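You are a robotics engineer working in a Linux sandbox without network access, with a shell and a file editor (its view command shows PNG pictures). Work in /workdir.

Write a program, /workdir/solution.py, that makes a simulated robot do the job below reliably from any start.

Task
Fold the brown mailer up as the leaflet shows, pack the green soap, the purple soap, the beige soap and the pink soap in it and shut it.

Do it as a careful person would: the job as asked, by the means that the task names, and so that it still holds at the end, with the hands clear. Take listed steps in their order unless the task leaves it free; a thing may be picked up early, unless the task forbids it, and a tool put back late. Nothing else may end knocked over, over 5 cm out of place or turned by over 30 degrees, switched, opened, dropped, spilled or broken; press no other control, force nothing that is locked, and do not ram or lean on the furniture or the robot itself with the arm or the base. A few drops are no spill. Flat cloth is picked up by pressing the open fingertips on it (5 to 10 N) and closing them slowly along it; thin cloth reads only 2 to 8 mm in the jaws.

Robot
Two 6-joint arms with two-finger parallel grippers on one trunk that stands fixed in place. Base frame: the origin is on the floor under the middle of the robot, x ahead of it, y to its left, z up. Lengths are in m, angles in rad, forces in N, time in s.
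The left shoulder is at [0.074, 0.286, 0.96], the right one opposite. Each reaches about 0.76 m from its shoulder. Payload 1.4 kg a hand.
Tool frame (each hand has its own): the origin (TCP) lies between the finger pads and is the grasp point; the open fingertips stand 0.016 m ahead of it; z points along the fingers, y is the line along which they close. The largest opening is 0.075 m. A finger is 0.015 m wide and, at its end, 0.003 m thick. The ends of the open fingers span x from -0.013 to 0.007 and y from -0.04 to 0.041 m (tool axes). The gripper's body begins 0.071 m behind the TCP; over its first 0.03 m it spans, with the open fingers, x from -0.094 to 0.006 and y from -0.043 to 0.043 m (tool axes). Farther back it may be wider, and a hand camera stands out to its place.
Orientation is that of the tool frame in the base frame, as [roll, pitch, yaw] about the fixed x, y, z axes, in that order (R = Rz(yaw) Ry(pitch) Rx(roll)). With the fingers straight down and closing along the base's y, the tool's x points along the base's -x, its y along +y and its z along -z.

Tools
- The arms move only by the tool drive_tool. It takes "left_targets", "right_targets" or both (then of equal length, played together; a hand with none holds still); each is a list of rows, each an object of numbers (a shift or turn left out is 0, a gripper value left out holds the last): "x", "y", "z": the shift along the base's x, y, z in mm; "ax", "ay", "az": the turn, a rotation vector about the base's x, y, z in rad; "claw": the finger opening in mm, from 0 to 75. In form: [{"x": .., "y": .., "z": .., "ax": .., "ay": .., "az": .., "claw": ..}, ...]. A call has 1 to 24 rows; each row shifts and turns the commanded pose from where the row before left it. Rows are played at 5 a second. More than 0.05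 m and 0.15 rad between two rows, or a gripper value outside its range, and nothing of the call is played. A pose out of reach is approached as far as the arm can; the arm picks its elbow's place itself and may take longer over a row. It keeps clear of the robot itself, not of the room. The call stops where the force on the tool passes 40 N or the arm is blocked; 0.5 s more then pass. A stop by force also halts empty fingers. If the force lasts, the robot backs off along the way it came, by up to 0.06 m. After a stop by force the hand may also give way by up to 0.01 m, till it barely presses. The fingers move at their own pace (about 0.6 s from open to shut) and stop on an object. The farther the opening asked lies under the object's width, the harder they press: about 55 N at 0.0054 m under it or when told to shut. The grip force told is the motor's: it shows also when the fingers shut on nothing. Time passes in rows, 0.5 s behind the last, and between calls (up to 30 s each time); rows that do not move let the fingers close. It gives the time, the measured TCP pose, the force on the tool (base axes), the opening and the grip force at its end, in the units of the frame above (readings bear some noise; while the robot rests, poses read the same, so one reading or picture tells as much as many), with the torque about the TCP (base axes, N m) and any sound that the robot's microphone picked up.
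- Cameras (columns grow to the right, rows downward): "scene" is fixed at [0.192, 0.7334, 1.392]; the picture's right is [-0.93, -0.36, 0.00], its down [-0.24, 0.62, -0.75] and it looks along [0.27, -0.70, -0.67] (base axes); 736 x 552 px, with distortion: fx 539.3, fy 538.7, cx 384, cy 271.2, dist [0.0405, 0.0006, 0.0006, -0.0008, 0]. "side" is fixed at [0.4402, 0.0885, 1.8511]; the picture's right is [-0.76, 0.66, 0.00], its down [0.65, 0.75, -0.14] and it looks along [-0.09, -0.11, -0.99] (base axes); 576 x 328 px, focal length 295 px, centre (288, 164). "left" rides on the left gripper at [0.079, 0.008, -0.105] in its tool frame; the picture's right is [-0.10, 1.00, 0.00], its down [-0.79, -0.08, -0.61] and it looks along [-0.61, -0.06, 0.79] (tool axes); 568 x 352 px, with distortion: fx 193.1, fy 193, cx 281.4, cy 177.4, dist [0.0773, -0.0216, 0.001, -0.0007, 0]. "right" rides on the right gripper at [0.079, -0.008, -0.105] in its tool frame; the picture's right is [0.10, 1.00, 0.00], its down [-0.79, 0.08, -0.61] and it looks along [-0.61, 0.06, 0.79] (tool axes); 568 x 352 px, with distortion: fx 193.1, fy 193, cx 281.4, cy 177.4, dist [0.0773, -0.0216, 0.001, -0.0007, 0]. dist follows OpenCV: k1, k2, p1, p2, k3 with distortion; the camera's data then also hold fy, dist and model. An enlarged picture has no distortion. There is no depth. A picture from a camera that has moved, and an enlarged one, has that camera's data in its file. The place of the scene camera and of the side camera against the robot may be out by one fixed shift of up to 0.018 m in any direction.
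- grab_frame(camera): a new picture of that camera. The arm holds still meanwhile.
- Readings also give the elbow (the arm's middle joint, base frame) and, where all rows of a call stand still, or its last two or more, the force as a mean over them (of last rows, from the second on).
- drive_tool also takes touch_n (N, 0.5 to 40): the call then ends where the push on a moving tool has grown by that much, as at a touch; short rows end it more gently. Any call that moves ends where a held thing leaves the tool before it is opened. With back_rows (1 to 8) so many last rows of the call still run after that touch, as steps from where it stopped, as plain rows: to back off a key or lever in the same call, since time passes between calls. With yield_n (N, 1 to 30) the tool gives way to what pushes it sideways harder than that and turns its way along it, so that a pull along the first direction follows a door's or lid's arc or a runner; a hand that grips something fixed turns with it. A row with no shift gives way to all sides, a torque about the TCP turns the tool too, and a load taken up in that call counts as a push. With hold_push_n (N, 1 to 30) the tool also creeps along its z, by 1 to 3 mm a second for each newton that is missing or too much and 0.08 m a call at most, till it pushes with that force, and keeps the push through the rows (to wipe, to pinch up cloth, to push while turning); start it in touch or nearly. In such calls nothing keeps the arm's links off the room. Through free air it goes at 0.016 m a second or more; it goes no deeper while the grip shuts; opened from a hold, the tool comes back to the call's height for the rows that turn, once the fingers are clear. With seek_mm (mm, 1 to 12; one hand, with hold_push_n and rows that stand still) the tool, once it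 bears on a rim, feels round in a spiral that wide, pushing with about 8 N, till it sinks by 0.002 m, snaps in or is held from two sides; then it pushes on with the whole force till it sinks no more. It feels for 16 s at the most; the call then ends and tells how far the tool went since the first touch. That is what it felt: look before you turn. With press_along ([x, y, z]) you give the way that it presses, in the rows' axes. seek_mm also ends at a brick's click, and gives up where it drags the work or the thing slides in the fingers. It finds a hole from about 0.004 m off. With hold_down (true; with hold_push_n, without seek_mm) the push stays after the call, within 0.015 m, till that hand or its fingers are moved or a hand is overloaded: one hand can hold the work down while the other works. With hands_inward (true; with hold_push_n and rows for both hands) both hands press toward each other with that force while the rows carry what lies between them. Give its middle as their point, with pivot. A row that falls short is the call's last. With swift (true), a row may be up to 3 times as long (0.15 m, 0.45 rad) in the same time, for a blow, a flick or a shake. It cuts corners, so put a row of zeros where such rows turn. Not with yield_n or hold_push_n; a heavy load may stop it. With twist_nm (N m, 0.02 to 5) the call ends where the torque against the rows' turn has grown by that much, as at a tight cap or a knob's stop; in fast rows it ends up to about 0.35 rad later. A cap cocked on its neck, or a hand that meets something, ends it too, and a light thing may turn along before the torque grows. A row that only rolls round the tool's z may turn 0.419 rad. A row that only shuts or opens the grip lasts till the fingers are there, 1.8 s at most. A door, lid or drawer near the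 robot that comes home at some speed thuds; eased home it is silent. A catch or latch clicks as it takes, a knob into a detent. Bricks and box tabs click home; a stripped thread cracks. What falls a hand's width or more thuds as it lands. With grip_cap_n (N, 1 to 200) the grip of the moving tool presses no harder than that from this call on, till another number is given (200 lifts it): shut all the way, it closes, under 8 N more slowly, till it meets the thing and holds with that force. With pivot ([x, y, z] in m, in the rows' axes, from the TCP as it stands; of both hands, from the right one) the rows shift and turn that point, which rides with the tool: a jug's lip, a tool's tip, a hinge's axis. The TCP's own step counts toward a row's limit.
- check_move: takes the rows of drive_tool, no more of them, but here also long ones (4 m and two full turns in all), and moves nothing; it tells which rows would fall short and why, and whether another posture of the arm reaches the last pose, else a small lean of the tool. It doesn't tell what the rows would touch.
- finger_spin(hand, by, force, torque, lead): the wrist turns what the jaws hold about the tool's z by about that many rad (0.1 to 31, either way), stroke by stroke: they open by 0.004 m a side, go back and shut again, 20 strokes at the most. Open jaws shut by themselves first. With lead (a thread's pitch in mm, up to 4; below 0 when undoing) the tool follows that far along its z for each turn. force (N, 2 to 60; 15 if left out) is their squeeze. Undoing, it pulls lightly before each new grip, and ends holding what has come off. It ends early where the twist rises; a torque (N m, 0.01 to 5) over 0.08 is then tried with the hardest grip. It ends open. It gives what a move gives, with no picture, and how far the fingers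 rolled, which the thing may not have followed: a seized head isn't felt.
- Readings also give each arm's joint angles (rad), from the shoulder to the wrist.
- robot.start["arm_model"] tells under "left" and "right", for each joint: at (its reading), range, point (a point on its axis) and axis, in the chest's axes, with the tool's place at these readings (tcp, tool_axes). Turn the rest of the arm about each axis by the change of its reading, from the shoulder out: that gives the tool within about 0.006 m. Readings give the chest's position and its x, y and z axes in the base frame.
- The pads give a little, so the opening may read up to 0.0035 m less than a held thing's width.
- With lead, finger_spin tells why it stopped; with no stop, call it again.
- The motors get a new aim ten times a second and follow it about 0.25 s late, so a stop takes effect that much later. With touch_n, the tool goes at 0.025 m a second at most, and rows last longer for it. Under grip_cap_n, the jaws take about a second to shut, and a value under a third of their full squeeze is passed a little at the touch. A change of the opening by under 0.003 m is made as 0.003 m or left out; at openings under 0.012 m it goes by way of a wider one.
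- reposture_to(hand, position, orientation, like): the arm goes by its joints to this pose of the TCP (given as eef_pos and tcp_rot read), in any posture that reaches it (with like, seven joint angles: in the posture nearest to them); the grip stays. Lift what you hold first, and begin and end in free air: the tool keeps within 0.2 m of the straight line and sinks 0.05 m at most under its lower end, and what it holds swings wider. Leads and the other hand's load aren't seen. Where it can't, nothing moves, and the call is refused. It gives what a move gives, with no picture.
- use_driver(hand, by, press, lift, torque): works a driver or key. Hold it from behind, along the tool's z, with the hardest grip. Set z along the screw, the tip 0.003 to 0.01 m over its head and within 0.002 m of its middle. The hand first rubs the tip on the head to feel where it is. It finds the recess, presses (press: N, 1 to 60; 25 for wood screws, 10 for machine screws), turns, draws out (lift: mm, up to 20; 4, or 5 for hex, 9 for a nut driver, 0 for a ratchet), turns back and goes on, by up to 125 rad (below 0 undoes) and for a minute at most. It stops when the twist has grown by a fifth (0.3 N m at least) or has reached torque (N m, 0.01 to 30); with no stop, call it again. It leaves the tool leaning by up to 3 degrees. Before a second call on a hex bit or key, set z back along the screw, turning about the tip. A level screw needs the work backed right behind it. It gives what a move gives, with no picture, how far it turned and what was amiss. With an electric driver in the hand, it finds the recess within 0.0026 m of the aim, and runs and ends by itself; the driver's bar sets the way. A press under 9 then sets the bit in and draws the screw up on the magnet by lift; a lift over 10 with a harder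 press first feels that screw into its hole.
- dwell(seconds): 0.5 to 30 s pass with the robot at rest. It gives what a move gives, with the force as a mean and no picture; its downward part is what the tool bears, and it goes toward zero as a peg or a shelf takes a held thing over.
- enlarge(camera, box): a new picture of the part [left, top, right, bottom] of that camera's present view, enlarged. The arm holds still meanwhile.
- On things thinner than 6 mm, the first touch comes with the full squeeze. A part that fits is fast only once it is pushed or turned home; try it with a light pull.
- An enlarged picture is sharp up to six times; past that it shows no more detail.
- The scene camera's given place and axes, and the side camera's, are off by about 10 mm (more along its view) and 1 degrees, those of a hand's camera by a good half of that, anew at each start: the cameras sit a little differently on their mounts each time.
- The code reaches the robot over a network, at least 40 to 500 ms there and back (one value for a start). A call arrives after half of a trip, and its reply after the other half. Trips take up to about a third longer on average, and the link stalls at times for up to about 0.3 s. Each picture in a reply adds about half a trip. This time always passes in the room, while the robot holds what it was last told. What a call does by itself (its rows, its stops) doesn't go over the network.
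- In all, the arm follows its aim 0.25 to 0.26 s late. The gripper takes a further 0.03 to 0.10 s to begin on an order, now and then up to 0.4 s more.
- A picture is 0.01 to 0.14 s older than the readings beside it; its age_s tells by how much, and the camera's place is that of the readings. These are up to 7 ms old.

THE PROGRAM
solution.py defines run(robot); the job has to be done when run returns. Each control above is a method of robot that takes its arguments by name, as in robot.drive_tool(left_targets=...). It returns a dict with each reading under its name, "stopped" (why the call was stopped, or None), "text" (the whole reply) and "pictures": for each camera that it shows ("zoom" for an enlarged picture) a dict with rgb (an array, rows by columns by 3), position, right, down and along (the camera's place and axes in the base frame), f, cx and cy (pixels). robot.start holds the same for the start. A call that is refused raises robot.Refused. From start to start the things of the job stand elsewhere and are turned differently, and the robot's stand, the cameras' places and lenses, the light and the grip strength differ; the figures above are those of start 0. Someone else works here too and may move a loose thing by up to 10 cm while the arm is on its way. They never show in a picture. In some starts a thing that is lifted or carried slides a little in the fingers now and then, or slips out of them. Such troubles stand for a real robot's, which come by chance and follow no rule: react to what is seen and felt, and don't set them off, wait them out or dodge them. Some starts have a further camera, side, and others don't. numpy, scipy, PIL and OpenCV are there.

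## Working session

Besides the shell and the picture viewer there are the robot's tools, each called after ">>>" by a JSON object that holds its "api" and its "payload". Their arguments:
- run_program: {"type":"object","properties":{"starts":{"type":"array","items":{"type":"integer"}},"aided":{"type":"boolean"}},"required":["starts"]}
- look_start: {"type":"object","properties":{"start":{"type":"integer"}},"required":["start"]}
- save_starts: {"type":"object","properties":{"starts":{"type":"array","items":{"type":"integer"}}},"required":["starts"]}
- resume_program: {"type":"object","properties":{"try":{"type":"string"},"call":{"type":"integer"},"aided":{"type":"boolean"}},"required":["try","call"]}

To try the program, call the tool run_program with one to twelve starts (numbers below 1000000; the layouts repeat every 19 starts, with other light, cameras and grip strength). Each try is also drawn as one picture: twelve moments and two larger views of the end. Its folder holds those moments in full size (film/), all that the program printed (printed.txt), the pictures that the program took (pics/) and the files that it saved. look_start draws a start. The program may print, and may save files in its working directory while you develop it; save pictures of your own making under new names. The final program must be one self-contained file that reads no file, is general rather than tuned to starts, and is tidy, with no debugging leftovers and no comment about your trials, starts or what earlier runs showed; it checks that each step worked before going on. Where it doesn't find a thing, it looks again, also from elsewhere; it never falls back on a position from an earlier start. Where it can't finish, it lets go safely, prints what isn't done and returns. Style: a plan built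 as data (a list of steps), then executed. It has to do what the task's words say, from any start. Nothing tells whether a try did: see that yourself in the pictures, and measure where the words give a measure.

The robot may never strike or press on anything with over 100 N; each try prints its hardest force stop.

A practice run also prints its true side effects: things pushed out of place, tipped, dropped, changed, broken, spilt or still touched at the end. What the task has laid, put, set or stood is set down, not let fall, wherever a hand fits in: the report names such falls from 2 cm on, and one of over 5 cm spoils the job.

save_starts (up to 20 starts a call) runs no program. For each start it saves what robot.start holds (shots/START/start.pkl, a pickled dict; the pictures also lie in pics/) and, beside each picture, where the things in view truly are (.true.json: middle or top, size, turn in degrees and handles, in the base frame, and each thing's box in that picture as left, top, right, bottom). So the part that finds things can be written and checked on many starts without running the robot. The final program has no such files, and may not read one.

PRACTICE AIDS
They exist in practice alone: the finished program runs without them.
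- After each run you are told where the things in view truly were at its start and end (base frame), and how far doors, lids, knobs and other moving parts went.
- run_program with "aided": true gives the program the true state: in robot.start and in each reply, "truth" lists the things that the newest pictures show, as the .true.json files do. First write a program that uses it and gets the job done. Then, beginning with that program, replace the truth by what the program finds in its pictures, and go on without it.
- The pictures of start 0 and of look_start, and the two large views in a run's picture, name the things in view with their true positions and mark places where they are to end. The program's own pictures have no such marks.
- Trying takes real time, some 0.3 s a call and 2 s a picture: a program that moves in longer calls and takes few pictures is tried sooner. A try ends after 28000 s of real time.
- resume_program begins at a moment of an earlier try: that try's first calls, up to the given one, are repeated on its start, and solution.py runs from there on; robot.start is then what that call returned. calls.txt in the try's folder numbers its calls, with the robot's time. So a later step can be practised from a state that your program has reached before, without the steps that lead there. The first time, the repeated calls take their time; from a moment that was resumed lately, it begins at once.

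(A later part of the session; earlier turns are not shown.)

```bash
cd /workdir && sed -n 246,260p dev/skills.py && cat dev/bench.py
```

```text
            self.move(arm, shifted(work.poses()[1], 0.018 * unit(out * [1, 1, 0]) + 4 * MM * EZ), pace=0.008, settle=2)
            self.move(arm, work.poses()[1], pace=0.008, settle=1)
        finally:
            if lying:
                self.move(holder, [held, held], [0 * EZ, push])

    def bend(self, name, spots, angle, hold):
        """Push the named crease to the angle, at one of the spots, and let it spring back against the hand."""
        crease, before, frames = BLANK.index[name], self.tracker.folds.copy(), self.tracker.frames()
        height = spots[0].rim(frames)[0][2] - TABLE
        start = self.folded({name: (before[crease] + (height < LOWEST_RIM) * (LIFTED_RIM - height) / norm(spots[0].lever(frames, crease))) / DEG})
        keys = np.linspace(start, self.folded({name: angle}), 2 + int((angle - start[crease] / DEG) / 30))

        def perform(work):
            self.arrive(work)


# ---------------------------------------------------------------- choosing hands and postures

TURNS = np.array([rot(EZ * way) @ rot(EY * tilt) @ rot(EZ * roll) @ axes(-EZ, -EX)
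                  for tilt in np.arange(0, 73, 12) * DEG
                  for way in np.arange(0, 360 if tilt else 1, 22.5) * DEG
                  for roll in np.arange(0, 360, 22.5) * DEG])
SIDE_OF = {"left": 1, "right": -1}
PARKED = {hand: frame(axes([0.25, 0.1 * side, -1], -EX), (0.34, 0.47 * side, 0.96)) for hand, side in SIDE_OF.items()}
LINE_OF_SIGHT, WATCH_OPENING = unit([-0.34, 0, 1]), 70 * MM
VIEWPOINTS = np.array([(0.25, 0.55, -0.8), (0.5, 0.4, -0.75), (0, 0.75, -0.65)])
TRUNK_ROOM = 27 * MM
TIP_MIDDLE = np.array([0.5, 0, 16]) * MM
GRIP_LEAVE, GRIP_OPENING, CARD_GRIP, HOLDING_PUSH = 42 * MM, 16 * MM, 200, 12


def finger_corners(depth):
    """Corners of the shut fingers, at their end and depth behind it, from the middle of their end."""
    return np.array([[x, side * (1.65 * MM + 0.176 * d), -d] for d in (0, depth)
                     for x in (5.5 * MM, -5.5 * MM - 0.92 * d) for side in (1, -1)])


def finger_reach(turns, way, depth):
    """How far the last stretch of the shut fingers reaches along the way, beyond the middle of their end."""
    return (np.swapaxes(turns @ finger_corners(depth).T, -1, -2) * way[..., None, :]).sum(-1).max(-1)


def touching(turns, point, way, depth=0):
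    """Tool poses whose shut fingers end at the point and reach just as far along the way as it lies."""
    return frame(turns, point - turns @ TIP_MIDDLE - way * finger_reach(turns, way, depth)[..., None])


def straddling(across, inward, most, step=5):
    """Turns of a hand that closes along across, with its fingers within an angle of inward."""
    return np.array([rot(across * lean) @ axes(inward, np.cross(across, inward) * flip)
                     for lean in np.arange(-most, most + 1, step) * DEG for flip in (1, -1)])


def without(cloud, points, radius=0.02):
    return cloud[cKDTree(np.reshape(points, (-1, 3))).query(cloud)[0] > radius]


class Stroke(NamedTuple):
    """A motion of one hand that can be made with the hand turned in many ways."""

    course: Callable    # turns -> the key poses, from the one that it waits in, and how well each turn suits
    turns: np.ndarray
    scenes: list        # for each key pose, the points of the mailer that are to be kept clear of
    openings: list
    about: object = None
    press: float = 0    # how hard the hand bears down
    alone: int = 0      # how many key poses are passed before the other hand comes
    takes: object = NOTHING     # the middle of the loose thing that it picks up


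class Job(NamedTuple):
    """Something to be done by the best of several strokes, while the other hand may have a job that holds the mailer."""

    strokes: list
    perform: Callable   # takes the choice
    bends: tuple = ()   # the creases that it may change
    hold: object = None


class Choice(NamedTuple):
    score: float
    arm: Arm
    stroke: Stroke
    turn: np.ndarray

    def poses(self):
        return np.array(self.stroke.course(self.turn)[0])

    def cloud(self, first=0):
        arm, poses, openings = self.arm, self.poses()[first:], self.stroke.openings[first:]
        return arm_cloud(arm, np.array([*poses, arm.placed(arm.strained(arm.solve(poses[-1]), self.stroke.press))]), [*openings, openings[-1]])


class Way(NamedTuple):
    score: float
    job: Job
    work: Choice
    hold: Choice


class Bench(Driver):
    """Both arms at the table, with what is known of the things on it."""

    def __init__(self, robot):
        super().__init__(robot)
        self.tracker = Tracker(self.arms)
        self.fixed, self.tray, self.edge = NOTHING, None, None
        self.soaps, self.packed, self.clicks = dict.fromkeys(SOAP_TINTS), set(), dict.fromkeys(SIDES, 0)
        self.squeezed = None    # the side whose rolled wall was last felt between the fingers
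        self.swung = set()      # the creases that may have changed since the last survey
        self.caution = 1        # the share of their usual margins that the hands keep from things
        self.tried = {hand: [] for hand in HANDS}   # the postures in which this step was tried

    @property
    def things(self):
        """Points on all that is on the table besides the mailer and what is in it."""
        loose = [apply(pose, SOAP_SKIN[::3]) for name, pose in self.soaps.items() if pose is not None and name not in self.packed]
        if self.tray is not None and all(pose is None for pose in self.soaps.values()):
            loose = [thinned(MAP[self.tray], 10 * MM) + 0.025 * EZ]
        return np.vstack([self.fixed, *loose])

    def sight(self, arm):
        return Sight(arm, self.shoot(arm), self.other(arm))

    def look(self, arm):
        """Check on the mailer with one camera, shortly before that hand touches it."""
        sight = self.sight(arm)
        before = apply(inv(self.tracker.box()) @ arm.pose(), TIP)
        self.tracker.update([sight])
        if self.tracker.share < 0.35 or norm(apply(inv(self.tracker.box()) @ arm.pose(), TIP) - before) > 0.02:
            raise Trouble("the mailer isn't where it was")
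        return sight

    def watching(self, target, way, distance):
        """The stroke that holds the hand's camera where it sees the target along this way."""
        cloud = self.mailer_cloud()

        def course(turns):
            rays = turns @ LINE_OF_SIGHT
            pose = frame(turns, target - distance * rays - turns @ MOUNTS["left"][:3, 3])
            room = cKDTree(cloud).query(apply(pose, TIP), distance_upper_bound=0.07)[0]
            return [pose] * 2, 12 * (rays @ way - 1) + 2 * (turns[..., 0] @ EZ) - 10 * distance + 2 - 9 * (room < 0.06)
        return Stroke(course, TURNS, [cloud] * 2, [WATCH_OPENING] * 2)

    def watch(self, arms, target, way, distance=0.28):
        """Of these arms, take the one that gets there best to where it sees the target; gives that arm."""
        strokes = [self.watching(target, unit(way), distance + more) for more in (0, 0.06)]
        choices = [self.best(arm, strokes, self.body(self.other(arm)) if self.other(arm).holds else NOTHING) for arm in arms if not arm.load]
        choice = max(filter(None, choices), key=lambda choice: choice.score, default=None)
        if choice and norm(choice.poses()[0][:3, 3] - choice.arm.aim[:3, 3]) > 0.02:
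            self.travel(choice.arm, choice.poses()[0], WATCH_OPENING)
        return choice.arm if choice else arms[0]

    def watch_mailer(self, arm, way):
        cloud = self.mailer_cloud()
        return self.watch([arm], (cloud.min(0) + cloud.max(0)) / 2, way * [1, -SIDE_OF[arm.hand], 1])

    def make_out(self, arms):
        """Look at the mailer with these hands' cameras, from other sides if it isn't made out."""
        for way, least in zip(VIEWPOINTS, (0.84, 0.8, 0.7)):
            for arm in sorted(arms, key=lambda arm: norm(arm.aim[:3, 3] - self.tracker.box()[:3, 3])):
                self.watch_mailer(arm, way)
            if self.tracker.update([self.sight(arm) for arm in arms], sorted(self.swung), least):
                return
            self.swung.update([BASE, *np.nonzero(self.tracker.folds > 10 * DEG)[0]])
            self.tracker.doubt(10 * MM, self.swung, 4 * DEG)
        raise Trouble("the mailer can't be made out")

    def survey(self):
        self.let_go()
        self.make_out(list(self.arms.values()))
        self.swung.clear()
        self.tracker.rivals = []

    def mailer_cloud(self, folds=None):
        return BLANK.cloud(self.tracker.frames(folds))

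    def swept(self, stroke):
        """Where the mailer's panels go in a stroke."""
        return np.vstack([NOTHING, without(thinned(np.vstack(stroke.scenes), 4 * MM), self.mailer_cloud(), 8 * MM)])

    def body(self, arm):
        return arm_cloud(arm, np.array([arm.pose(), arm.placed(arm.order)]), arm.opening)

    def roomy(self, arm, stroke, poses, qs, some, clouds, other):
        """Those of some turns in which the stroke stays clear, and how clear. The robot itself goes by where the hands are told to be."""
        room = np.full(len(some), 2.5)
        for k, (opening, cloud) in enumerate(zip(stroke.openings, clouds)):
            if len(some):
                order = arm.strained(qs[k, some], stroke.press * (k > 0))
                room = np.minimum(room, trunk_gap(apply(chain(arm.hand, order)[0], shape(opening).hull)).min(1) / TRUNK_ROOM)
                room = np.minimum(room, clearance(arm, poses[k, some], opening, cloud) / self.caution)
                if stroke.press and k == len(clouds) - 1:
                    room = np.minimum(room, clearance(arm, arm.placed(order), opening, other, floor=0))
                some, room = some[room >= 1], room[room >= 1]
        return some, room

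    def best(self, arm, strokes, other=NOTHING):
        """The best way for this arm to make one of the strokes, clear of all things and the other arm's cloud."""
        found = None
        for stroke in strokes:
            poses, merit = stroke.course(stroke.turns)
            poses = np.array(poses)
            qs = arm.solve(poses)
            free = leeway(qs).min(0)
            score = merit + 2.5 * np.minimum(free, 0.3) - 0.1 * norm(qs[0] - arm.q)
            for q in self.tried[arm.hand]:
                score -= 0.7 * np.exp(-norm(qs[1] - q) ** 2 / 0.1)
            ranked = [i for i in np.argsort(-score) if free[i] > 0.07 and merit[i] > -5]
            things = without(self.things, stroke.takes, 0.036)
            clouds = [np.vstack([scene, things, NOTHING if k < stroke.alone else other]) for k, scene in enumerate(stroke.scenes)]
            for k in range(0, len(ranked), 64):
                some = np.array(ranked[k:k + 64])
                if found and score[some[0]] + 1.5 < found.score:
                    break
                some, room = self.roomy(arm, stroke, poses, qs, some, clouds, other)
                for i, total in zip(some, score[some] + room - 1):
                    if not found or total > found.score:
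                        found = Choice(total, arm, stroke, stroke.turns[i])
        return found

    def way_to(self, arm, goal, opening):
        return route(arm, goal, min(opening, arm.claw), np.vstack([self.mailer_cloud(), self.things]), self.body(self.other(arm)))

    def travel(self, arm, goal, opening):
        """Take the hand to the goal through free air; the other hand makes way if it has to."""
        try:
            way = self.way_to(arm, goal, opening)
        except Trouble:
            if self.other(arm).holds:
                raise
            self.park(self.other(arm))
            way = self.way_to(arm, goal, opening)
        arm.claw, before = min(opening, arm.claw), arm.q
        self.move(arm, way + way[-1:], pace=0.03, claws=[arm.claw] * len(way) + [opening])
        arm.learn_lags(before)

    def park(self, arm):
        self.move(arm, self.way_to(arm, PARKED[arm.hand], arm.claw), pace=0.035)

    def clear_for(self, choice):
        """Take the other hand away, if it is idle and near the stroke."""
        other, busy = self.other(choice.arm), np.vstack([choice.cloud(), self.swept(choice.stroke)])
        if not other.holds and clearance(other, other.pose()[None], other.claw, busy, False)[0] < 0.03:
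            self.park(other)

    def arrive(self, choice):
        """Bring the hand to where its stroke begins, by what its camera sees there."""
        arm = choice.arm
        self.travel(arm, choice.poses()[0], choice.stroke.openings[0])
        self.look(arm)
        self.move(arm, choice.poses()[0], settle=1, within=2 * MM)
        arm.lead = np.zeros(3)

    def let_go(self):
        """Take the hands that are at work away from it, the holding one last."""
        for arm in sorted(self.arms.values(), key=lambda arm: arm.holds):
            if arm.lead is not None:
                self.release(arm)

    def ease(self, arm):
        """Let the creases that the hand keeps bent spring back slowly; a sudden start would tip the mailer over."""
        (creases, rests), arm.bent, bent = arm.bent, None, self.tracker.folds.copy()
        grip = inv(self.tracker.frames()[creases[-1]]) @ arm.pose()
        self.tracker.folds[creases] = rests
        self.tracker.doubt(3 * MM, creases)
        poses = [self.tracker.frames(folds)[creases[-1]] @ grip for folds in np.linspace(bent, self.tracker.folds, 6)[1:]]
        self.move(arm, poses, np.outer(np.linspace(0.9, 0.2, 5), arm.force), pace=0.008)

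    def release(self, arm):
        """Stop pushing, open the fingers if they hold card, and draw them back."""
        if arm.bent:
            self.ease(arm)
        self.move(arm, arm.pose())
        if arm.opening > arm.claw + 0.5 * MM and not arm.load:
            self.set_claw(arm, arm.opening + GRIP_OPENING)
        self.leave(arm, backed(arm.aim, GRIP_LEAVE))

    def leave(self, arm, poses, **options):
        self.move(arm, poses, **options)
        arm.lead = arm.anchor = None
        self.tracker.doubt(2 * MM)

    def grasp(self, choice):
        """Close the hand on the card; the light mailer falls in with it."""
        arm = choice.arm
        self.arrive(choice)
        self.move(arm, choice.poses()[1], pace=0.008, settle=1)
        self.set_claw(arm, 0, grip_cap_n=CARD_GRIP)
        self.tracker.doubt(2 * MM)
        if not 0.6 * MM < arm.opening < 3.5 * MM:
            raise Trouble("the fingers missed the card")

    def plan(self, job):
        """The best hand and posture for the job and for its hold, or None."""
        pairs, holds = [], job.hold.strokes if job.hold else []
        for arm in self.arms.values():
            for stroke in job.strokes:
                work = self.best(arm, [stroke])
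                hold = work and holds and self.best(self.other(arm), holds, np.vstack([work.cloud(), self.swept(stroke)]))
                if work and holds and not hold:
                    fingers = shape(0).skin[shape(0).skin[:, 2] > -0.04]
                    hold = self.best(self.other(arm), holds, np.vstack([*apply(work.poses(), fingers), self.swept(stroke)]))
                    work = hold and self.best(arm, [stroke], hold.cloud(hold.stroke.alone))
                if work:
                    pairs.append(Way(work.score + (0.5 * hold.score if hold else 0), job, work, hold))
        return max(pairs, key=lambda way: way.score, default=None)

    def do(self, way):
        self.swung.update(way.job.bends)
        for choice in filter(None, (way.work, way.hold)):
            self.tried[choice.arm.hand].append(choice.arm.solve(choice.poses()[1]))
        if way.hold:
            self.swung.update(way.job.hold.bends)
            self.clear_for(way.hold)
            way.job.hold.perform(way.hold)
            way.hold.arm.anchor = apply(way.hold.arm.reading, TIP)
        self.clear_for(way.work)
        way.job.perform(way.work)
```

```bash
cd /workdir && cat dev/track.py dev/debug.py dev/step.sh dev/hist.py dev/lib.py dev/build.py
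```

```text
# ---------------------------------------------------------------- finding the cameras, the hands and the mailer

def edge_search(image, uv, normals, reach, blur, hidden=None):
    """Along each normal, within reach pixels: where the image falls most steeply, and by how much."""
    most = np.ceil(np.max(reach)) + 1
    steps = np.arange(-most, most + 0.1, 0.5 if most < 10 else 1)
    grid = uv[:, None] + steps[:, None] * normals[:, None]
    fall = -np.gradient(sample(cv2.GaussianBlur(image, (0, 0), blur), grid), steps, axis=1) * (blur + 0.6)
    away = steps / np.reshape(reach, (-1, 1))
    fall *= np.where(np.abs(away) <= 1, 1 - 0.4 * away ** 2, 0)
    if hidden is not None:
        fall *= sample(hidden, grid) < 0.1
    return peak(fall, steps)


def picture_normals(view, camera, points, tangents, outward):
    """The points' pixels, and there the unit normals of their edges, on the outward side."""
    uv = view.project(points, camera)
    along = view.project(points + tangents * MM, camera) - uv
    normals = unit(along[:, ::-1] * [1, -1])
    return uv, normals * np.sign((normals * (view.project(points + outward * MM, camera) - uv)).sum(1))[:, None]


def find_mount(nominal, shots):
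    """The hand camera's pose in its tool frame, from the fingers' outlines in pictures at several openings."""
    z = np.r_[np.linspace(-36, 10, 24), 15]
    is_tip = np.tile(z > 14, 2)
    side, z = np.repeat([1, -1], len(z)), np.tile(z, 2)
    thickness = np.interp(z, PAD_Z, PAD_THICKNESS) * np.where(is_tip, 0.5, 1)
    mount, spread = nominal, np.array([0.005, 0.005, 0.01, 0.008, 0.008, 0.008])
    for reach in (22, 14, 8, 5, 4, 3, 3):
        seen = []
        for view, opening in shots:
            points = np.column_stack([6 + 0 * z, side * (opening / MM / 2 + thickness), z]) * MM
            slope = (np.interp(z + 1, PAD_Z, PAD_THICKNESS) - thickness) * side
            uv, normals = picture_normals(view, mount, points, np.column_stack([0 * z, slope, 1 + 0 * z]), side[:, None] * EY)
            normals[is_tip] = unit(uv[is_tip] - view.project(points[is_tip] - [0, 0, 2 * MM], mount))
            darkness = -np.minimum(view.rgb.max(2), 2 * np.median(view.rgb[-25:, 200:360].max(2)) + 60)
            offset, strength = edge_search(darkness, uv, normals, np.where(is_tip, 2 * reach, reach), 0.7)
            good = (strength > 6) & (~is_tip | (reach < 10))
            seen.append((view, points[good], (uv + offset[:, None] * normals)[good], normals[good] * (1 + is_tip[good, None])))

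        def misfit(d):
            off = [((view.project(p, nudge(nominal, d)) - uv) * n).sum(1) / (0.12 * reach) for view, p, uv, n in seen]
            return np.concatenate(off + [d / spread])
        begin = np.r_[(inv(nominal) @ mount)[:3, 3], rotvec((inv(nominal) @ mount)[:3, :3])]
        fit = least_squares(misfit, begin, loss="soft_l1" if reach > 6 else "cauchy", x_scale=0.003)
        mount = nudge(nominal, fit.x)
    return mount, np.sum(np.abs(fit.fun[:-6]) < 2.5) / len(z) / len(shots)


def tints(rgb):
    """For each pixel, how warm and how green its colour is, whatever its brightness."""
    sharp, soft = (np.log(cv2.GaussianBlur(rgb, (0, 0), blur) + 8) for blur in (0.7, 1.3))
    return np.dstack([sharp[..., 0] - sharp[..., 2], soft @ np.float32([-0.5, 1, -0.5])])


class Sight:
    """A hand camera's picture, sorted into card, other things, and what the robot itself may hide."""

    def __init__(self, arm, view, other):
        self.arm, self.q, self.view, self.tints = arm, arm.q + arm.give(arm.q, arm.order), view, tints(view.rgb)
        self.brown = view.rgb[..., 0] - view.rgb[..., 2]
        self.hidden = np.ones_like(self.brown)
        self.hidden[3:-3, 3:-3] = 0
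        own = np.vstack([shape(arm.opening).skin, apply(arm.load.held @ frame(rot(-EZ * arm.load.turn)), SOAP_SKIN) if arm.load else NOTHING])
        points = np.vstack([apply(arm.pose(), own[own[:, 2] > -0.095]), arm_cloud(other, other.pose()[None], other.opening)])
        local = apply(inv(self.camera()), points)
        for uv, depth in zip(view.pixels(local), local[:, 2]):
            if depth > 0.02:
                cv2.circle(self.hidden, (round(uv[0]), round(uv[1])), round(2 + 0.008 * view.focal[0] / depth), 1, -1)
        self.card_tint = self.warmest() if arm.card_tint is None else arm.card_tint
        warmer, greener = np.moveaxis(self.tints - np.float32(self.card_tint), -1, 0)
        self.card = np.clip(1.5 + warmer / 0.28, 0, 1) * (np.abs(greener) < 0.11)

    def warmest(self):
        """The tint of the warm patches on the table, before it is known where the card lies."""
        tint, seen = from_above(self, self.tints)
        tint = tint[seen & (np.abs(MAP[..., :2] - (0.45, 0.15)) < (0.25, 0.4)).all(-1)]
        return np.median(tint[tint[:, 0] >= min(np.quantile(tint[:, 0], 0.2) + 0.33, tint[:, 0].max())], 0)

    def camera(self, errors=None):
        return self.arm.placed(self.q, errors) @ self.arm.mount

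    def silhouette(self, frames, scale, camera=None):
        """The part of the picture, at this scale, that the mailer would fill."""
        local = inv(self.camera() if camera is None else camera) @ frames
        T = local[BLANK.rim_owner]
        points = turned(T[:, :3, :3], BLANK.rim) + T[:, :3, 3]
        mask = np.zeros((self.view.size[::-1] * scale).astype(int), np.uint8)
        for face in (-HALF_CARD, HALF_CARD) if scale > 1 else (0,):
            p = points + face * T[:, :3, 2]
            uv = np.round(((self.view.pixels(p) + 0.5) * scale - 0.5) * 16).astype(np.int32)
            for rim, ahead in zip(np.split(uv, BLANK.rim_ends), np.split(p[:, 2] > 0.015, BLANK.rim_ends)):
                if ahead.sum() > 2:
                    cv2.fillPoly(mask, [rim[ahead]], 1, shift=4)
        return mask

    def gains(self, frames):
        """At half the scale, what it speaks for a model that it covers each pixel."""
        _, blobs = cv2.connectedComponents((self.card > 0.5).astype(np.uint8))
        own = np.isin(blobs, blobs[self.silhouette(frames, 1) > 0])
        gain = (self.card * (1 + 0.8 * own) - 1) * (1 - self.hidden)
        return 4 * cv2.resize(gain.astype(np.float32), None, fx=0.5, fy=0.5, interpolation=cv2.INTER_AREA)


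class Tracker:
    """A Kalman filter over the errors of both arms, the mailer's place and its folds, fed with its silhouettes."""

    MAILER, PLACE, FOLDS = slice(2 * ERRORS, None), slice(2 * ERRORS, 2 * ERRORS + 3), slice(2 * ERRORS + 3, None)

    def __init__(self, arms):
        self.arms = arms
        self.state = np.r_[ERROR_MEAN, ERROR_MEAN, np.zeros(3 + len(BLANK.names))]
        self.cov = np.diag(np.r_[ERROR_SPREAD, ERROR_SPREAD, 0.03, 0.03, 0.1, np.zeros(len(BLANK.names))] ** 2)
        self.slots = {hand: np.arange(ERRORS) + i * ERRORS for i, hand in enumerate(HANDS)}
        self.last = {hand: arm.q for hand, arm in arms.items()}
        self.locked = np.zeros(len(BLANK.names), bool)
        self.rivals = []        # other folds that the last job may have left
        self.adopt(self.state)

    def adopt(self, state):
        self.state, self.place, self.folds = state, state[self.PLACE], state[self.FOLDS]
        for hand, arm in self.arms.items():
            arm.errors = state[self.slots[hand][0]:self.slots[hand][-1] + 1]

    def box(self):
        return on_table(*self.place)

    def frames(self, folds=None):
        return BLANK.frames(self.box(), self.folds if folds is None else folds)

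    def doubt(self, slid=0, creases=(), by=8 * DEG):
        """Allow for the mailer having slid and turned, and for these creases having changed."""
        spread = np.zeros(len(self.state))
        spread[self.PLACE] = slid, slid, 10 * slid
        spread[self.FOLDS][list(creases)] = by
        spread[self.FOLDS][self.locked] = 0
        self.cov = self.cov + np.diag(spread ** 2)

    def pin(self, creases, angles):
        """These creases are known to stand at these angles."""
        slots, self.folds[creases] = self.FOLDS.start + np.array(creases), angles
        self.cov[slots], self.cov[:, slots] = 0, 0

    def age(self, arm):
        """What was left over of an arm's error fades as its posture changes."""
        kept = np.exp(-0.05 - norm(arm.q - self.last[arm.hand]) / 0.6)
        slots, self.last[arm.hand] = self.slots[arm.hand][LEFTOVER], arm.q
        self.state[slots] *= kept
        self.cov[slots] *= kept
        self.cov[:, slots] *= kept
        self.cov[slots, slots] += (1 - kept ** 2) * ERROR_SPREAD[LEFTOVER] ** 2

    def search(self, sights, swung):
        """The state in which the mailer, shifted and with its creases swung, best covers the card in the pictures.
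        What is far from what was expected needs the more evidence, the surer that was."""
        expected, spread = self.state[self.MAILER].copy(), np.sqrt(np.abs(np.diag(self.cov)[self.MAILER]))
        spread = np.maximum(spread, np.r_[5 * MM, 5 * MM, np.full(len(spread) - 2, 2 * DEG)])
        seen = [(sight, sight.camera(), sight.gains(self.frames())) for sight in sights]
        wide, loose = ([], []) if swung is None else ([i for i in swung if not self.locked[i]], np.nonzero(~self.locked)[0])

        @functools.cache
        def worth(x):
            if x[3] and not LEAST_TILT < x[3] < x[3 + BACK] + LEAST_TILT:
                return -np.inf
            frames = BLANK.frames(on_table(*x[:3]), np.array(x[3:]))
            covered = sum(gain[sight.silhouette(frames, 0.5, camera) > 0].sum() for sight, camera, gain in seen)
            return covered - 45 * np.log1p(((x - expected) / spread) ** 2).sum()

        def varied(x, i, values):
            return max((x[:i] + (value,) + x[i + 1:] for value in (x[i], *values)), key=worth)

        def polished(x, step, creases=()):
            for _ in range(4):
                begun = x
                for i in [0, 1, 2, *(3 + crease for crease in creases)]:
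                    size = MM if i < 2 else 0.5 * DEG if i == 2 else DEG
                    x = varied(x, i, x[i] + step * size * np.array([-1, 1, -2, 2, -3, 3] if i < 3 else [-1, 1, -2, 2]))
                if x[:3] == begun[:3]:
                    break
            return x
        beam = sorted({polished(polished((*expected[:3], *folds), 16), 6) for folds in (expected[3:], *self.rivals)}, key=worth)
        for _ in wide[:4]:
            swings = {varied(x, 3 + i, np.arange(-36 * ("ear" in BLANK.names[i]), 170, 12) * DEG) for x in beam for i in wide} - set(beam)
            better = {polished(x, 5, wide) for x in sorted(swings, key=worth)[-4:]}
            beam = sorted(better.union(beam), key=worth)[-3:]
        best = np.array(polished(polished(beam[-1], 3, loose), 1.5, loose))
        self.cov = self.cov + np.diag(np.r_[np.zeros(2 * ERRORS), np.minimum(np.abs(best - expected), 3 * spread)] ** 2)
        if not best[3]:
            self.pin([BASE], 0)
        return np.r_[self.state[:2 * ERRORS], best]

    def outline(self, sight):
        """The mailer's outline as the camera should see it: pixels, normals, and how each moves with the state."""
        arm, view, camera, frames = sight.arm, sight.view, sight.camera(), self.frames()
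        own = np.tile(np.nonzero(~BLANK.at_root)[0], 2)
        owner = BLANK.owner[own]
        R = frames[owner, :3, :3]
        points, along = turned(R, BLANK.points[own]) + frames[owner, :3, 3], turned(R, np.cross(BLANK.normals[own], EZ))
        aside = np.cross(along, unit(camera[:3, 3] - points)) * np.repeat([1, -1], len(own) // 2)[:, None]
        broadside, aside = norm(aside), unit(aside)
        faces = R[:, :, 2] * np.sign((R[:, :, 2] * aside).sum(1))[:, None]
        points = points + HALF_CARD * np.where((BLANK.beyond[own] < 0)[:, None], faces, aside)
        uv, normals = picture_normals(view, camera, points, along, aside)
        mask = sight.silhouette(frames, 2).astype(np.float32)
        keep = view.holds(uv) & (sample(sight.hidden, uv) < 0.1) & (broadside > 0.35)
        for beyond in (0.9, 2, 3.5):
            keep &= sample(mask, 2 * (uv + beyond * normals) + 0.5) < 0.5
        points, uv, normals, owner = points[keep], uv[keep], normals[keep], owner[keep]
        slope = np.column_stack([((view.project(points + 1e-5 * e, camera) - uv) * normals).sum(1) / 1e-5 for e in np.eye(3)])
        lines = np.hstack([slope, np.cross(points, slope)])
        H = np.zeros((len(points), len(self.state)))
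        for slot, change in zip(self.slots[arm.hand], np.eye(ERRORS) * 1e-5):
            motion = sight.camera(arm.errors + change) @ inv(camera)
            H[:, slot] = -lines @ np.r_[motion[:3, 3], rotvec(motion[:3, :3])] / 1e-5
        H[:, self.PLACE] = np.column_stack([slope[:, :2], lines @ np.r_[np.cross(self.box()[:3, 3], EZ), EZ]])
        hinges, ways = BLANK.hinges(frames)
        H[:, self.FOLDS] = lines @ np.hstack([np.cross(hinges, ways), ways]).T * BLANK.carries.T[owner]
        return uv, normals, H

    def fit(self, sights, guess):
        """Suit the state to the outlines in the pictures; gives the share of them that is found where it should be."""
        prior, prior_cov = self.state.copy(), self.cov
        self.adopt(guess)
        for most in (20, 12, 8, 5, 3, 3):
            rows = []
            for sight in sights:
                uv, normals, H = self.outline(sight)
                if len(uv):
                    reach = np.minimum(most, 3 + 3 * np.sqrt(np.abs(((H @ prior_cov) * H).sum(1))))
                    image = sight.brown if most < 5 else 20 * sight.card
                    offset, strength = edge_search(image, uv, normals, reach, 0.7 + most / 30, sight.hidden)
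                    inner, outer = (sample(sight.card, uv + (offset + k)[:, None] * normals) for k in (-1.5, 3))
                    rows.append((H, offset, reach, (strength > 2.5) & (inner > 0.3) & (outer < 0.5)))
            if not rows:
                return 0.5
            H, offset, reach, found = map(np.concatenate, zip(*rows))
            wanted, change, noise = offset + H @ (self.state - prior), self.state - prior, 0.2 + reach / 8
            for slack in (3, 2, 1, 1):
                weights = found / (1 + ((wanted - H @ change) / noise / slack) ** 2) ** 2 / (3 * noise) ** 2
                cov = np.linalg.solve(np.eye(len(prior)) + prior_cov @ (H.T * weights) @ H, prior_cov)
                change = cov @ (H.T * weights) @ wanted
            self.adopt(prior + change)
        self.cov = (cov + cov.T) / 2
        return (np.sum(found & (np.abs(wanted - H @ change) < 1.3)) + 5) / (len(found) + 10)

    def update(self, sights, swung=None, least=0.7):
        """Take in pictures, after these creases may have swung; tells whether the mailer was made out in them."""
        for sight in sights:
            self.age(sight.arm)
        state, cov = self.state.copy(), self.cov
        self.share = self.fit(sights, self.search(sights, swung))
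        if self.share < least:
            self.adopt(state)
            self.cov = cov
            return False
        if self.folds[BASE] <= LEAST_TILT:
            self.pin([BASE], 0)
        for sight in sights:
            inside = cv2.erode(sight.silhouette(self.frames(), 1), np.ones((5, 5))) > sight.hidden
            if sight.arm.card_tint is None and inside.sum() > 500:
                sight.arm.card_tint = np.median(sight.tints[inside], 0)
        return True


# ================================================================ DEV ONLY
import pickle, base64, zlib, time, traceback, copy, builtins
from PIL import Image
np.set_printoptions(suppress=True, linewidth=200, precision=1)
class DBG: first = 0; fresh = {}; calls = 0; truth = {}; time = 0; folds = {}; place = None; cams = {}; grip = {}; probes = 1; notes = 0; states = 0; brief = ''; step = 0; stop = 99
LOG = open('log.txt', 'w', buffering=1)
def print(*a): builtins.print(*a, file=LOG)
def short(n): return ''.join(w[0] for w in n.split()) + {'wall top': 'T', 'wing': 'g', 'lid': 'id'}.get(n.split(' ', 1)[-1], '')
_call = Driver.call
def call(self, tool, **kw):
    r = _call(self, tool, **kw); DBG.calls += 1; DBG.time = r.get('time', DBG.time)
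    for t in r.get('truth') or []:
        DBG.truth[t['name']] = t
    if tool != 'grab_frame': DBG.fresh = {}
    DBG.fresh.update({t['name'][13:].replace('lid wing', 'wing'): t['now'] for t in r.get('truth') or [] if 'now' in t})
    for k, v in r.items():
        if tool != 'check_move' and ((k == 'stopped' and v) or any(w in k for w in ('reach', 'sound', 'hear', 'short', 'micro'))): print(f'   !! c{DBG.calls} {k[:11]}: {str(v)[:110]}')
    DBG.reply = r; DBG.grip.update({h: r[h + '_grasp_force'] for h in HANDS if h + '_grasp_force' in r})
    if r.get('stopped'): print('   ', [(h[0], apply(a.pose(), TIP) / MM, r[h + '_ft_force']) for h, a in self.arms.items()])
    for h, a in self.arms.items():
        if tool == 'drive_tool' and h + '_targets' in kw and norm(r[h + '_ft_force']) > 30: print(f'   ! c{DBG.calls} {h} ft', r[h + '_ft_force'], 'mine', a.effort())
    return r
Driver.call = call
def snapshot(b):
    t = b.tracker
    return copy.deepcopy(dict(arms={h: dict(a.__dict__, load=a.load and tuple(a.load)) for h, a in b.arms.items()}, tracker={k: v for k, v in t.__dict__.items() if k != 'arms'}))
def restore(b, s):
    for h, a in b.arms.items():
        a.bent = a.card_tint = a.load = a.lead = a.anchor = None; a.__dict__.update({k: v for k, v in copy.deepcopy(s['arms'][h]).items() if k != 'holds'})
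        if a.load: a.load = Load(*a.load)
    b.tracker.locked = np.zeros(17, bool); b.tracker.rivals = []; b.tracker.__dict__.update(copy.deepcopy(s['tracker'])); b.tracker.adopt(b.tracker.state)
_shoot = Bench.shoot
def shoot(self, arm):
    v = _shoot(self, arm); r = DBG.reply
    pickle.dump(dict(pic={k: x for k, x in r['pictures'][arm.hand].items() if k != 'rgb'}, rgb=cv2.imencode('.png', r['pictures'][arm.hand]['rgb'])[1], hand=arm.hand, state=snapshot(self), truth=r.get('truth'), r={k: x for k, x in r.items() if k not in ('pictures', 'truth')}), open(f'c{DBG.calls:04d}_{arm.hand}.pkl', 'wb'))
    return v
Bench.shoot = shoot
def folds_text(b):
    o = ''
    for i, n in enumerate(BLANK.names):
        a, t = b.tracker.folds[i] / DEG, DBG.fresh.get(n)
        if (abs(a - DBG.folds.get(n, (0, 0))[0]) > 2.5 or (t is not None and abs(t - DBG.folds.get(n, (0, 0))[1]) > 2.5)):
            o += f' {short(n)}={a:.0f}' + (f'({t:.0f})' if t is not None else ''); DBG.folds[n] = (a, t if t is not None else a)
    m = DBG.truth.get('brown mailer')
    p = (round(m['centre'][0] * 1e3), round(m['centre'][1] * 1e3), round(m['centre'][2] * 1e3) - 741, round(m['yaw']), m['tilt']) if m else tuple(np.round(b.tracker.place * [1e3, 1e3, 1 / DEG]).astype(int).tolist())
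    if DBG.place is None or np.abs(np.subtract(p, DBG.place)).max() > 2:
        o += ' M' + str(p).replace(' ', ''); DBG.place = p
    return o
_update = Tracker.update
def update(self, sights, creases=None, least=0.7):
    arm = sights[-1].arm
    if creases is not None: pickle.dump(creases, open(f'g{DBG.calls:04d}.pkl', 'wb'))
    p0 = apply(inv(self.box()) @ arm.pose(), TIP); q = _update(self, sights, creases, least); p1 = apply(inv(self.box()) @ arm.pose(), TIP)
    print(f'  c{DBG.calls} ' + ('survey' if creases is not None else f'look {arm.hand[0]}') + f' {self.share:.2f} d{norm(p1 - p0) / MM:.1f}' + folds_text(DBG.bench))
    return q
Tracker.update = update
def describe(b, c):
    R = b.tracker.box()[:3, :3].T @ c.poses()[0][:3, :3]
    return f'{c.arm.hand[0]} s{c.score:.1f} z{np.round(R[:, 2] * 10).astype(int)} x{np.round(R[:, 0] * 10).astype(int)}'
_do = Bench.do
def do(self, way):
    name = (way.job.strokes[0].course if 'side_job' in way.job.perform.__qualname__ else way.job.perform).__qualname__.split('.')[1]; DBG.brief += name[0]
    print(f'  c{DBG.calls} {name} at{np.round(self.tracker.place * [1e3, 1e3, 1 / DEG]).astype(int)}', describe(self, way.work), '| hold ' + describe(self, way.hold) if way.hold else '')
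    return _do(self, way)
Bench.do = do
def probe(b, arm, tag=''):
    if DBG.probes: b.shoot(arm)
    T = inv(b.tracker.box()) @ arm.pose()
    print(f'  c{DBG.calls} . {tag} tip{apply(T, TIP) / MM} w{arm.opening / MM:.1f} g{DBG.grip.get(arm.hand, 0):.0f} F{np.round(b.tracker.box()[:3, :3].T @ arm.effort()).astype(int)}' + folds_text(b))
Bench.probe = probe
def note(b, arm, tag):
    if DBG.notes: print(f'  c{DBG.calls} : {tag}')
Bench.note = note
def zoom(b, tag, cam='scene', half=0.16, p=None):
    if cam not in DBG.cams: DBG.cams[cam] = b.call('grab_frame', camera=cam)['pictures'][cam]
    c = DBG.cams[cam]; d = (b.tracker.box()[:3, 3] + [0, 0, 0.05] if p is None else p) - c['position']; z = d @ c['along']
    u = c['cx'] + c['f'] * d @ c['right'] / z; v = c['cy'] + c['f'] * d @ c['down'] / z; H, W = c['rgb'].shape[:2]; h = half * c['f'] / z; w = h * W / H
    r = b.call('enlarge', camera=cam, box=[int(max(0, u - w)), int(max(0, v - h)), int(min(W, u + w)), int(min(H, v + h))])
    Image.fromarray(r['pictures']['zoom']['rgb']).save(f'z{DBG.calls:04d}_{tag}.png'); print(f'  c{DBG.calls} zoom {tag}' + folds_text(b))
def save_state(b, k):
    s = snapshot(b)
    s['bench'] = {n: v for n, v in b.__dict__.items() if n not in ('robot', 'arms', 'tracker')}
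    s['calls'] = DBG.calls; s['step'] = k
    pickle.dump(s, open(f'state{DBG.states:02d}.pkl', 'wb')); DBG.states += 1
def run(robot):
    t0 = time.time(); first = 0
    if STATES:
        def off(st):
            arms = pickle.loads(zlib.decompress(base64.b64decode(st)))['arms']
            return min([norm((a['reading'] @ a['told_mount'])[:3, 3] - robot.start['pictures'][h]['position']) for h, a in arms.items() if h in robot.start.get('pictures', {})] + [norm(a['reading'][:3, 3] - robot.start[h + '_eef_pos']) for h, a in arms.items() if h + '_eef_pos' in robot.start])
        STATE = min(STATES.values(), key=off)
        b = Packer.__new__(Packer); b.robot = robot; b.heard = []; b.arms = {h: Arm.__new__(Arm) for h in HANDS}; b.tracker = Tracker.__new__(Tracker); b.tracker.arms = b.arms
        b.caution = 1; b.squeezed = None; b.swung = set(); b.tried = {h: [] for h in HANDS}; b.fixed, b.tray, b.soaps, b.packed, b.clicks, b.edge = NOTHING, None, dict.fromkeys(SOAP_TINTS), set(), dict.fromkeys(SIDES, 0), 0.2
        s = pickle.loads(zlib.decompress(base64.b64decode(STATE))); restore(b, s); b.__dict__.update(s['bench']); first = DBG.first or s['step']; DBG.calls = s['calls']
    else: b = Packer(robot)
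    DBG.bench = b; ok = True
    for t in robot.start.get('truth') or []: DBG.truth[t['name']] = t
    try:
        for k, step in list(enumerate(PLAN))[first:DBG.stop]:
            def act(b):
                print(f'== {k} s{DBG.states} c{DBG.calls} t{DBG.time:.0f} real{time.time() - t0:.0f} cpu{time.process_time():.0f}', step.what); save_state(b, k)
                try: step.act(b)
                except Exception: DBG.brief += '!'; raise
            DBG.brief += f' {k}'
            ok = carry_out(b, step._replace(act=act))
            if not ok: break
        print(f'== {k + bool(ok)} s{DBG.states} c{DBG.calls} end'); save_state(b, k + bool(ok))
        if DBG.stop == 99: b.retire()
    except Exception:
        ok = False; print(traceback.format_exc()); DBG.brief += ' CRASH ' + traceback.format_exc().splitlines()[-1][:100]
    builtins.print('OK' if ok else 'FAIL', f't{DBG.time:.0f} real{time.time() - t0:.0f}', DBG.brief)
#!/bin/bash
# step.sh run_start step [notes]
f=/workdir/runs/${1%_*}_start${1#*_}/log.txt
awk -v k=$2 '/^==/{p=($2==k)} p' $f | { [ -n "$3" ] && cat || grep -v " : "; } | sed 's/  */ /g; s/\[ /[/g; s/ real[0-9]* cpu[0-9]*.*//' | cut -c1-190
# hist.py run start crease [c0 c1]: true angle at pictures, with the estimate held just before
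import sys; sys.path.insert(0,'/workdir/dev')
from lib import *
run,name=sys.argv[1],sys.argv[3]; c0,c1=map(int,sys.argv[4:6]) if len(sys.argv)>4 else (0,9999)
for s in sys.argv[2].split(','):
    o=f'S{s}:'; last=None
    for f in sorted(glob.glob(f'/workdir/runs/{run}_start{s}/c*.pkl')):
        c=int(f.split('/')[-1][1:5])
        if not c0<=c<=c1: continue
        d=pickle.load(open(f,'rb')); t=[x['now'] for x in d['truth'] or [] if x['name']=='brown mailer '+name.replace('wing','lid wing')]
        if not t: continue
        e=d['state']['tracker']['state'][37+BLANK.index[name]]/DEG
        if last is None or abs(t[0]-last[1])>1.5 or abs(e-last[0])>1.5: o+=f' c{c}:{e:.0f}({t[0]:.0f})'; last=e,t[0]
    print(o)
import sys,glob,pickle,numpy as np,cv2,os
from PIL import Image
from scipy.optimize import least_squares
from scipy import ndimage
np.set_printoptions(suppress=True,linewidth=200,precision=2)
for _f in os.environ.get('MODS','kin cam').split(): exec(compile(open(f'/workdir/dev/{_f}.py').read(),f'/workdir/dev/{_f}.py','exec'))
rad,deg=np.radians,np.degrees
def load(f):
    d=pickle.load(open(f[:-4]+'.pkl','rb')); d['pic']['rgb']=np.array(Image.open(f[:-4]+'.png').convert('RGB')); d['name']=f; return d
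def reading(r,h): return frame(Rot.from_euler('xyz',r[h+'_tcp_rot']).as_matrix(),r[h+'_eef_pos'])
def montage(ims,out='/tmp/m.png',cols=3):
    h=max(i.shape[0] for i in ims); w=max(i.shape[1] for i in ims); W=np.zeros((h*((len(ims)+cols-1)//cols),w*cols,3),np.uint8)
    for k,i in enumerate(ims): W[k//cols*h:k//cols*h+i.shape[0],k%cols*w:k%cols*w+i.shape[1]]=np.clip(i,0,255)
    Image.fromarray(W).save(out)
def shot(f):
    d=pickle.load(open(f,'rb')); d['pic']['rgb']=cv2.imdecode(d['rgb'],1); return d
import sys,glob,pickle,base64,zlib,ast,os,re
# build.py exp.py [run state]...
mods=os.environ.get('MODS','kin cam blank body arm track table bench skills place pack plan').split()
src=''.join(open(f'/workdir/dev/{m}.py').read() for m in mods)+open('/workdir/dev/debug.py').read()+'\n'+open(sys.argv[1]).read()
st={}
for run,k in zip(sys.argv[2::2],sys.argv[3::2]):
    d='/workdir/runs/'+run.replace('_','_start') if 'start' not in run else '/workdir/runs/'+run
    raw=open(f'{d}/state{int(k):02d}.pkl','rb').read(); call=pickle.loads(raw)['calls']
    t=[float(l.split()[1]) for l in open(d+'/calls.txt') if l.split()[0]==str(call)][0]
    st[t]=base64.b64encode(zlib.compress(raw)).decode()
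    print('resume',os.path.basename(d),'call',call,'t',t)
src+=f'\nSTATES={st!r}\n'; ast.parse(src); open('/workdir/solution.py','w').write(src)
```

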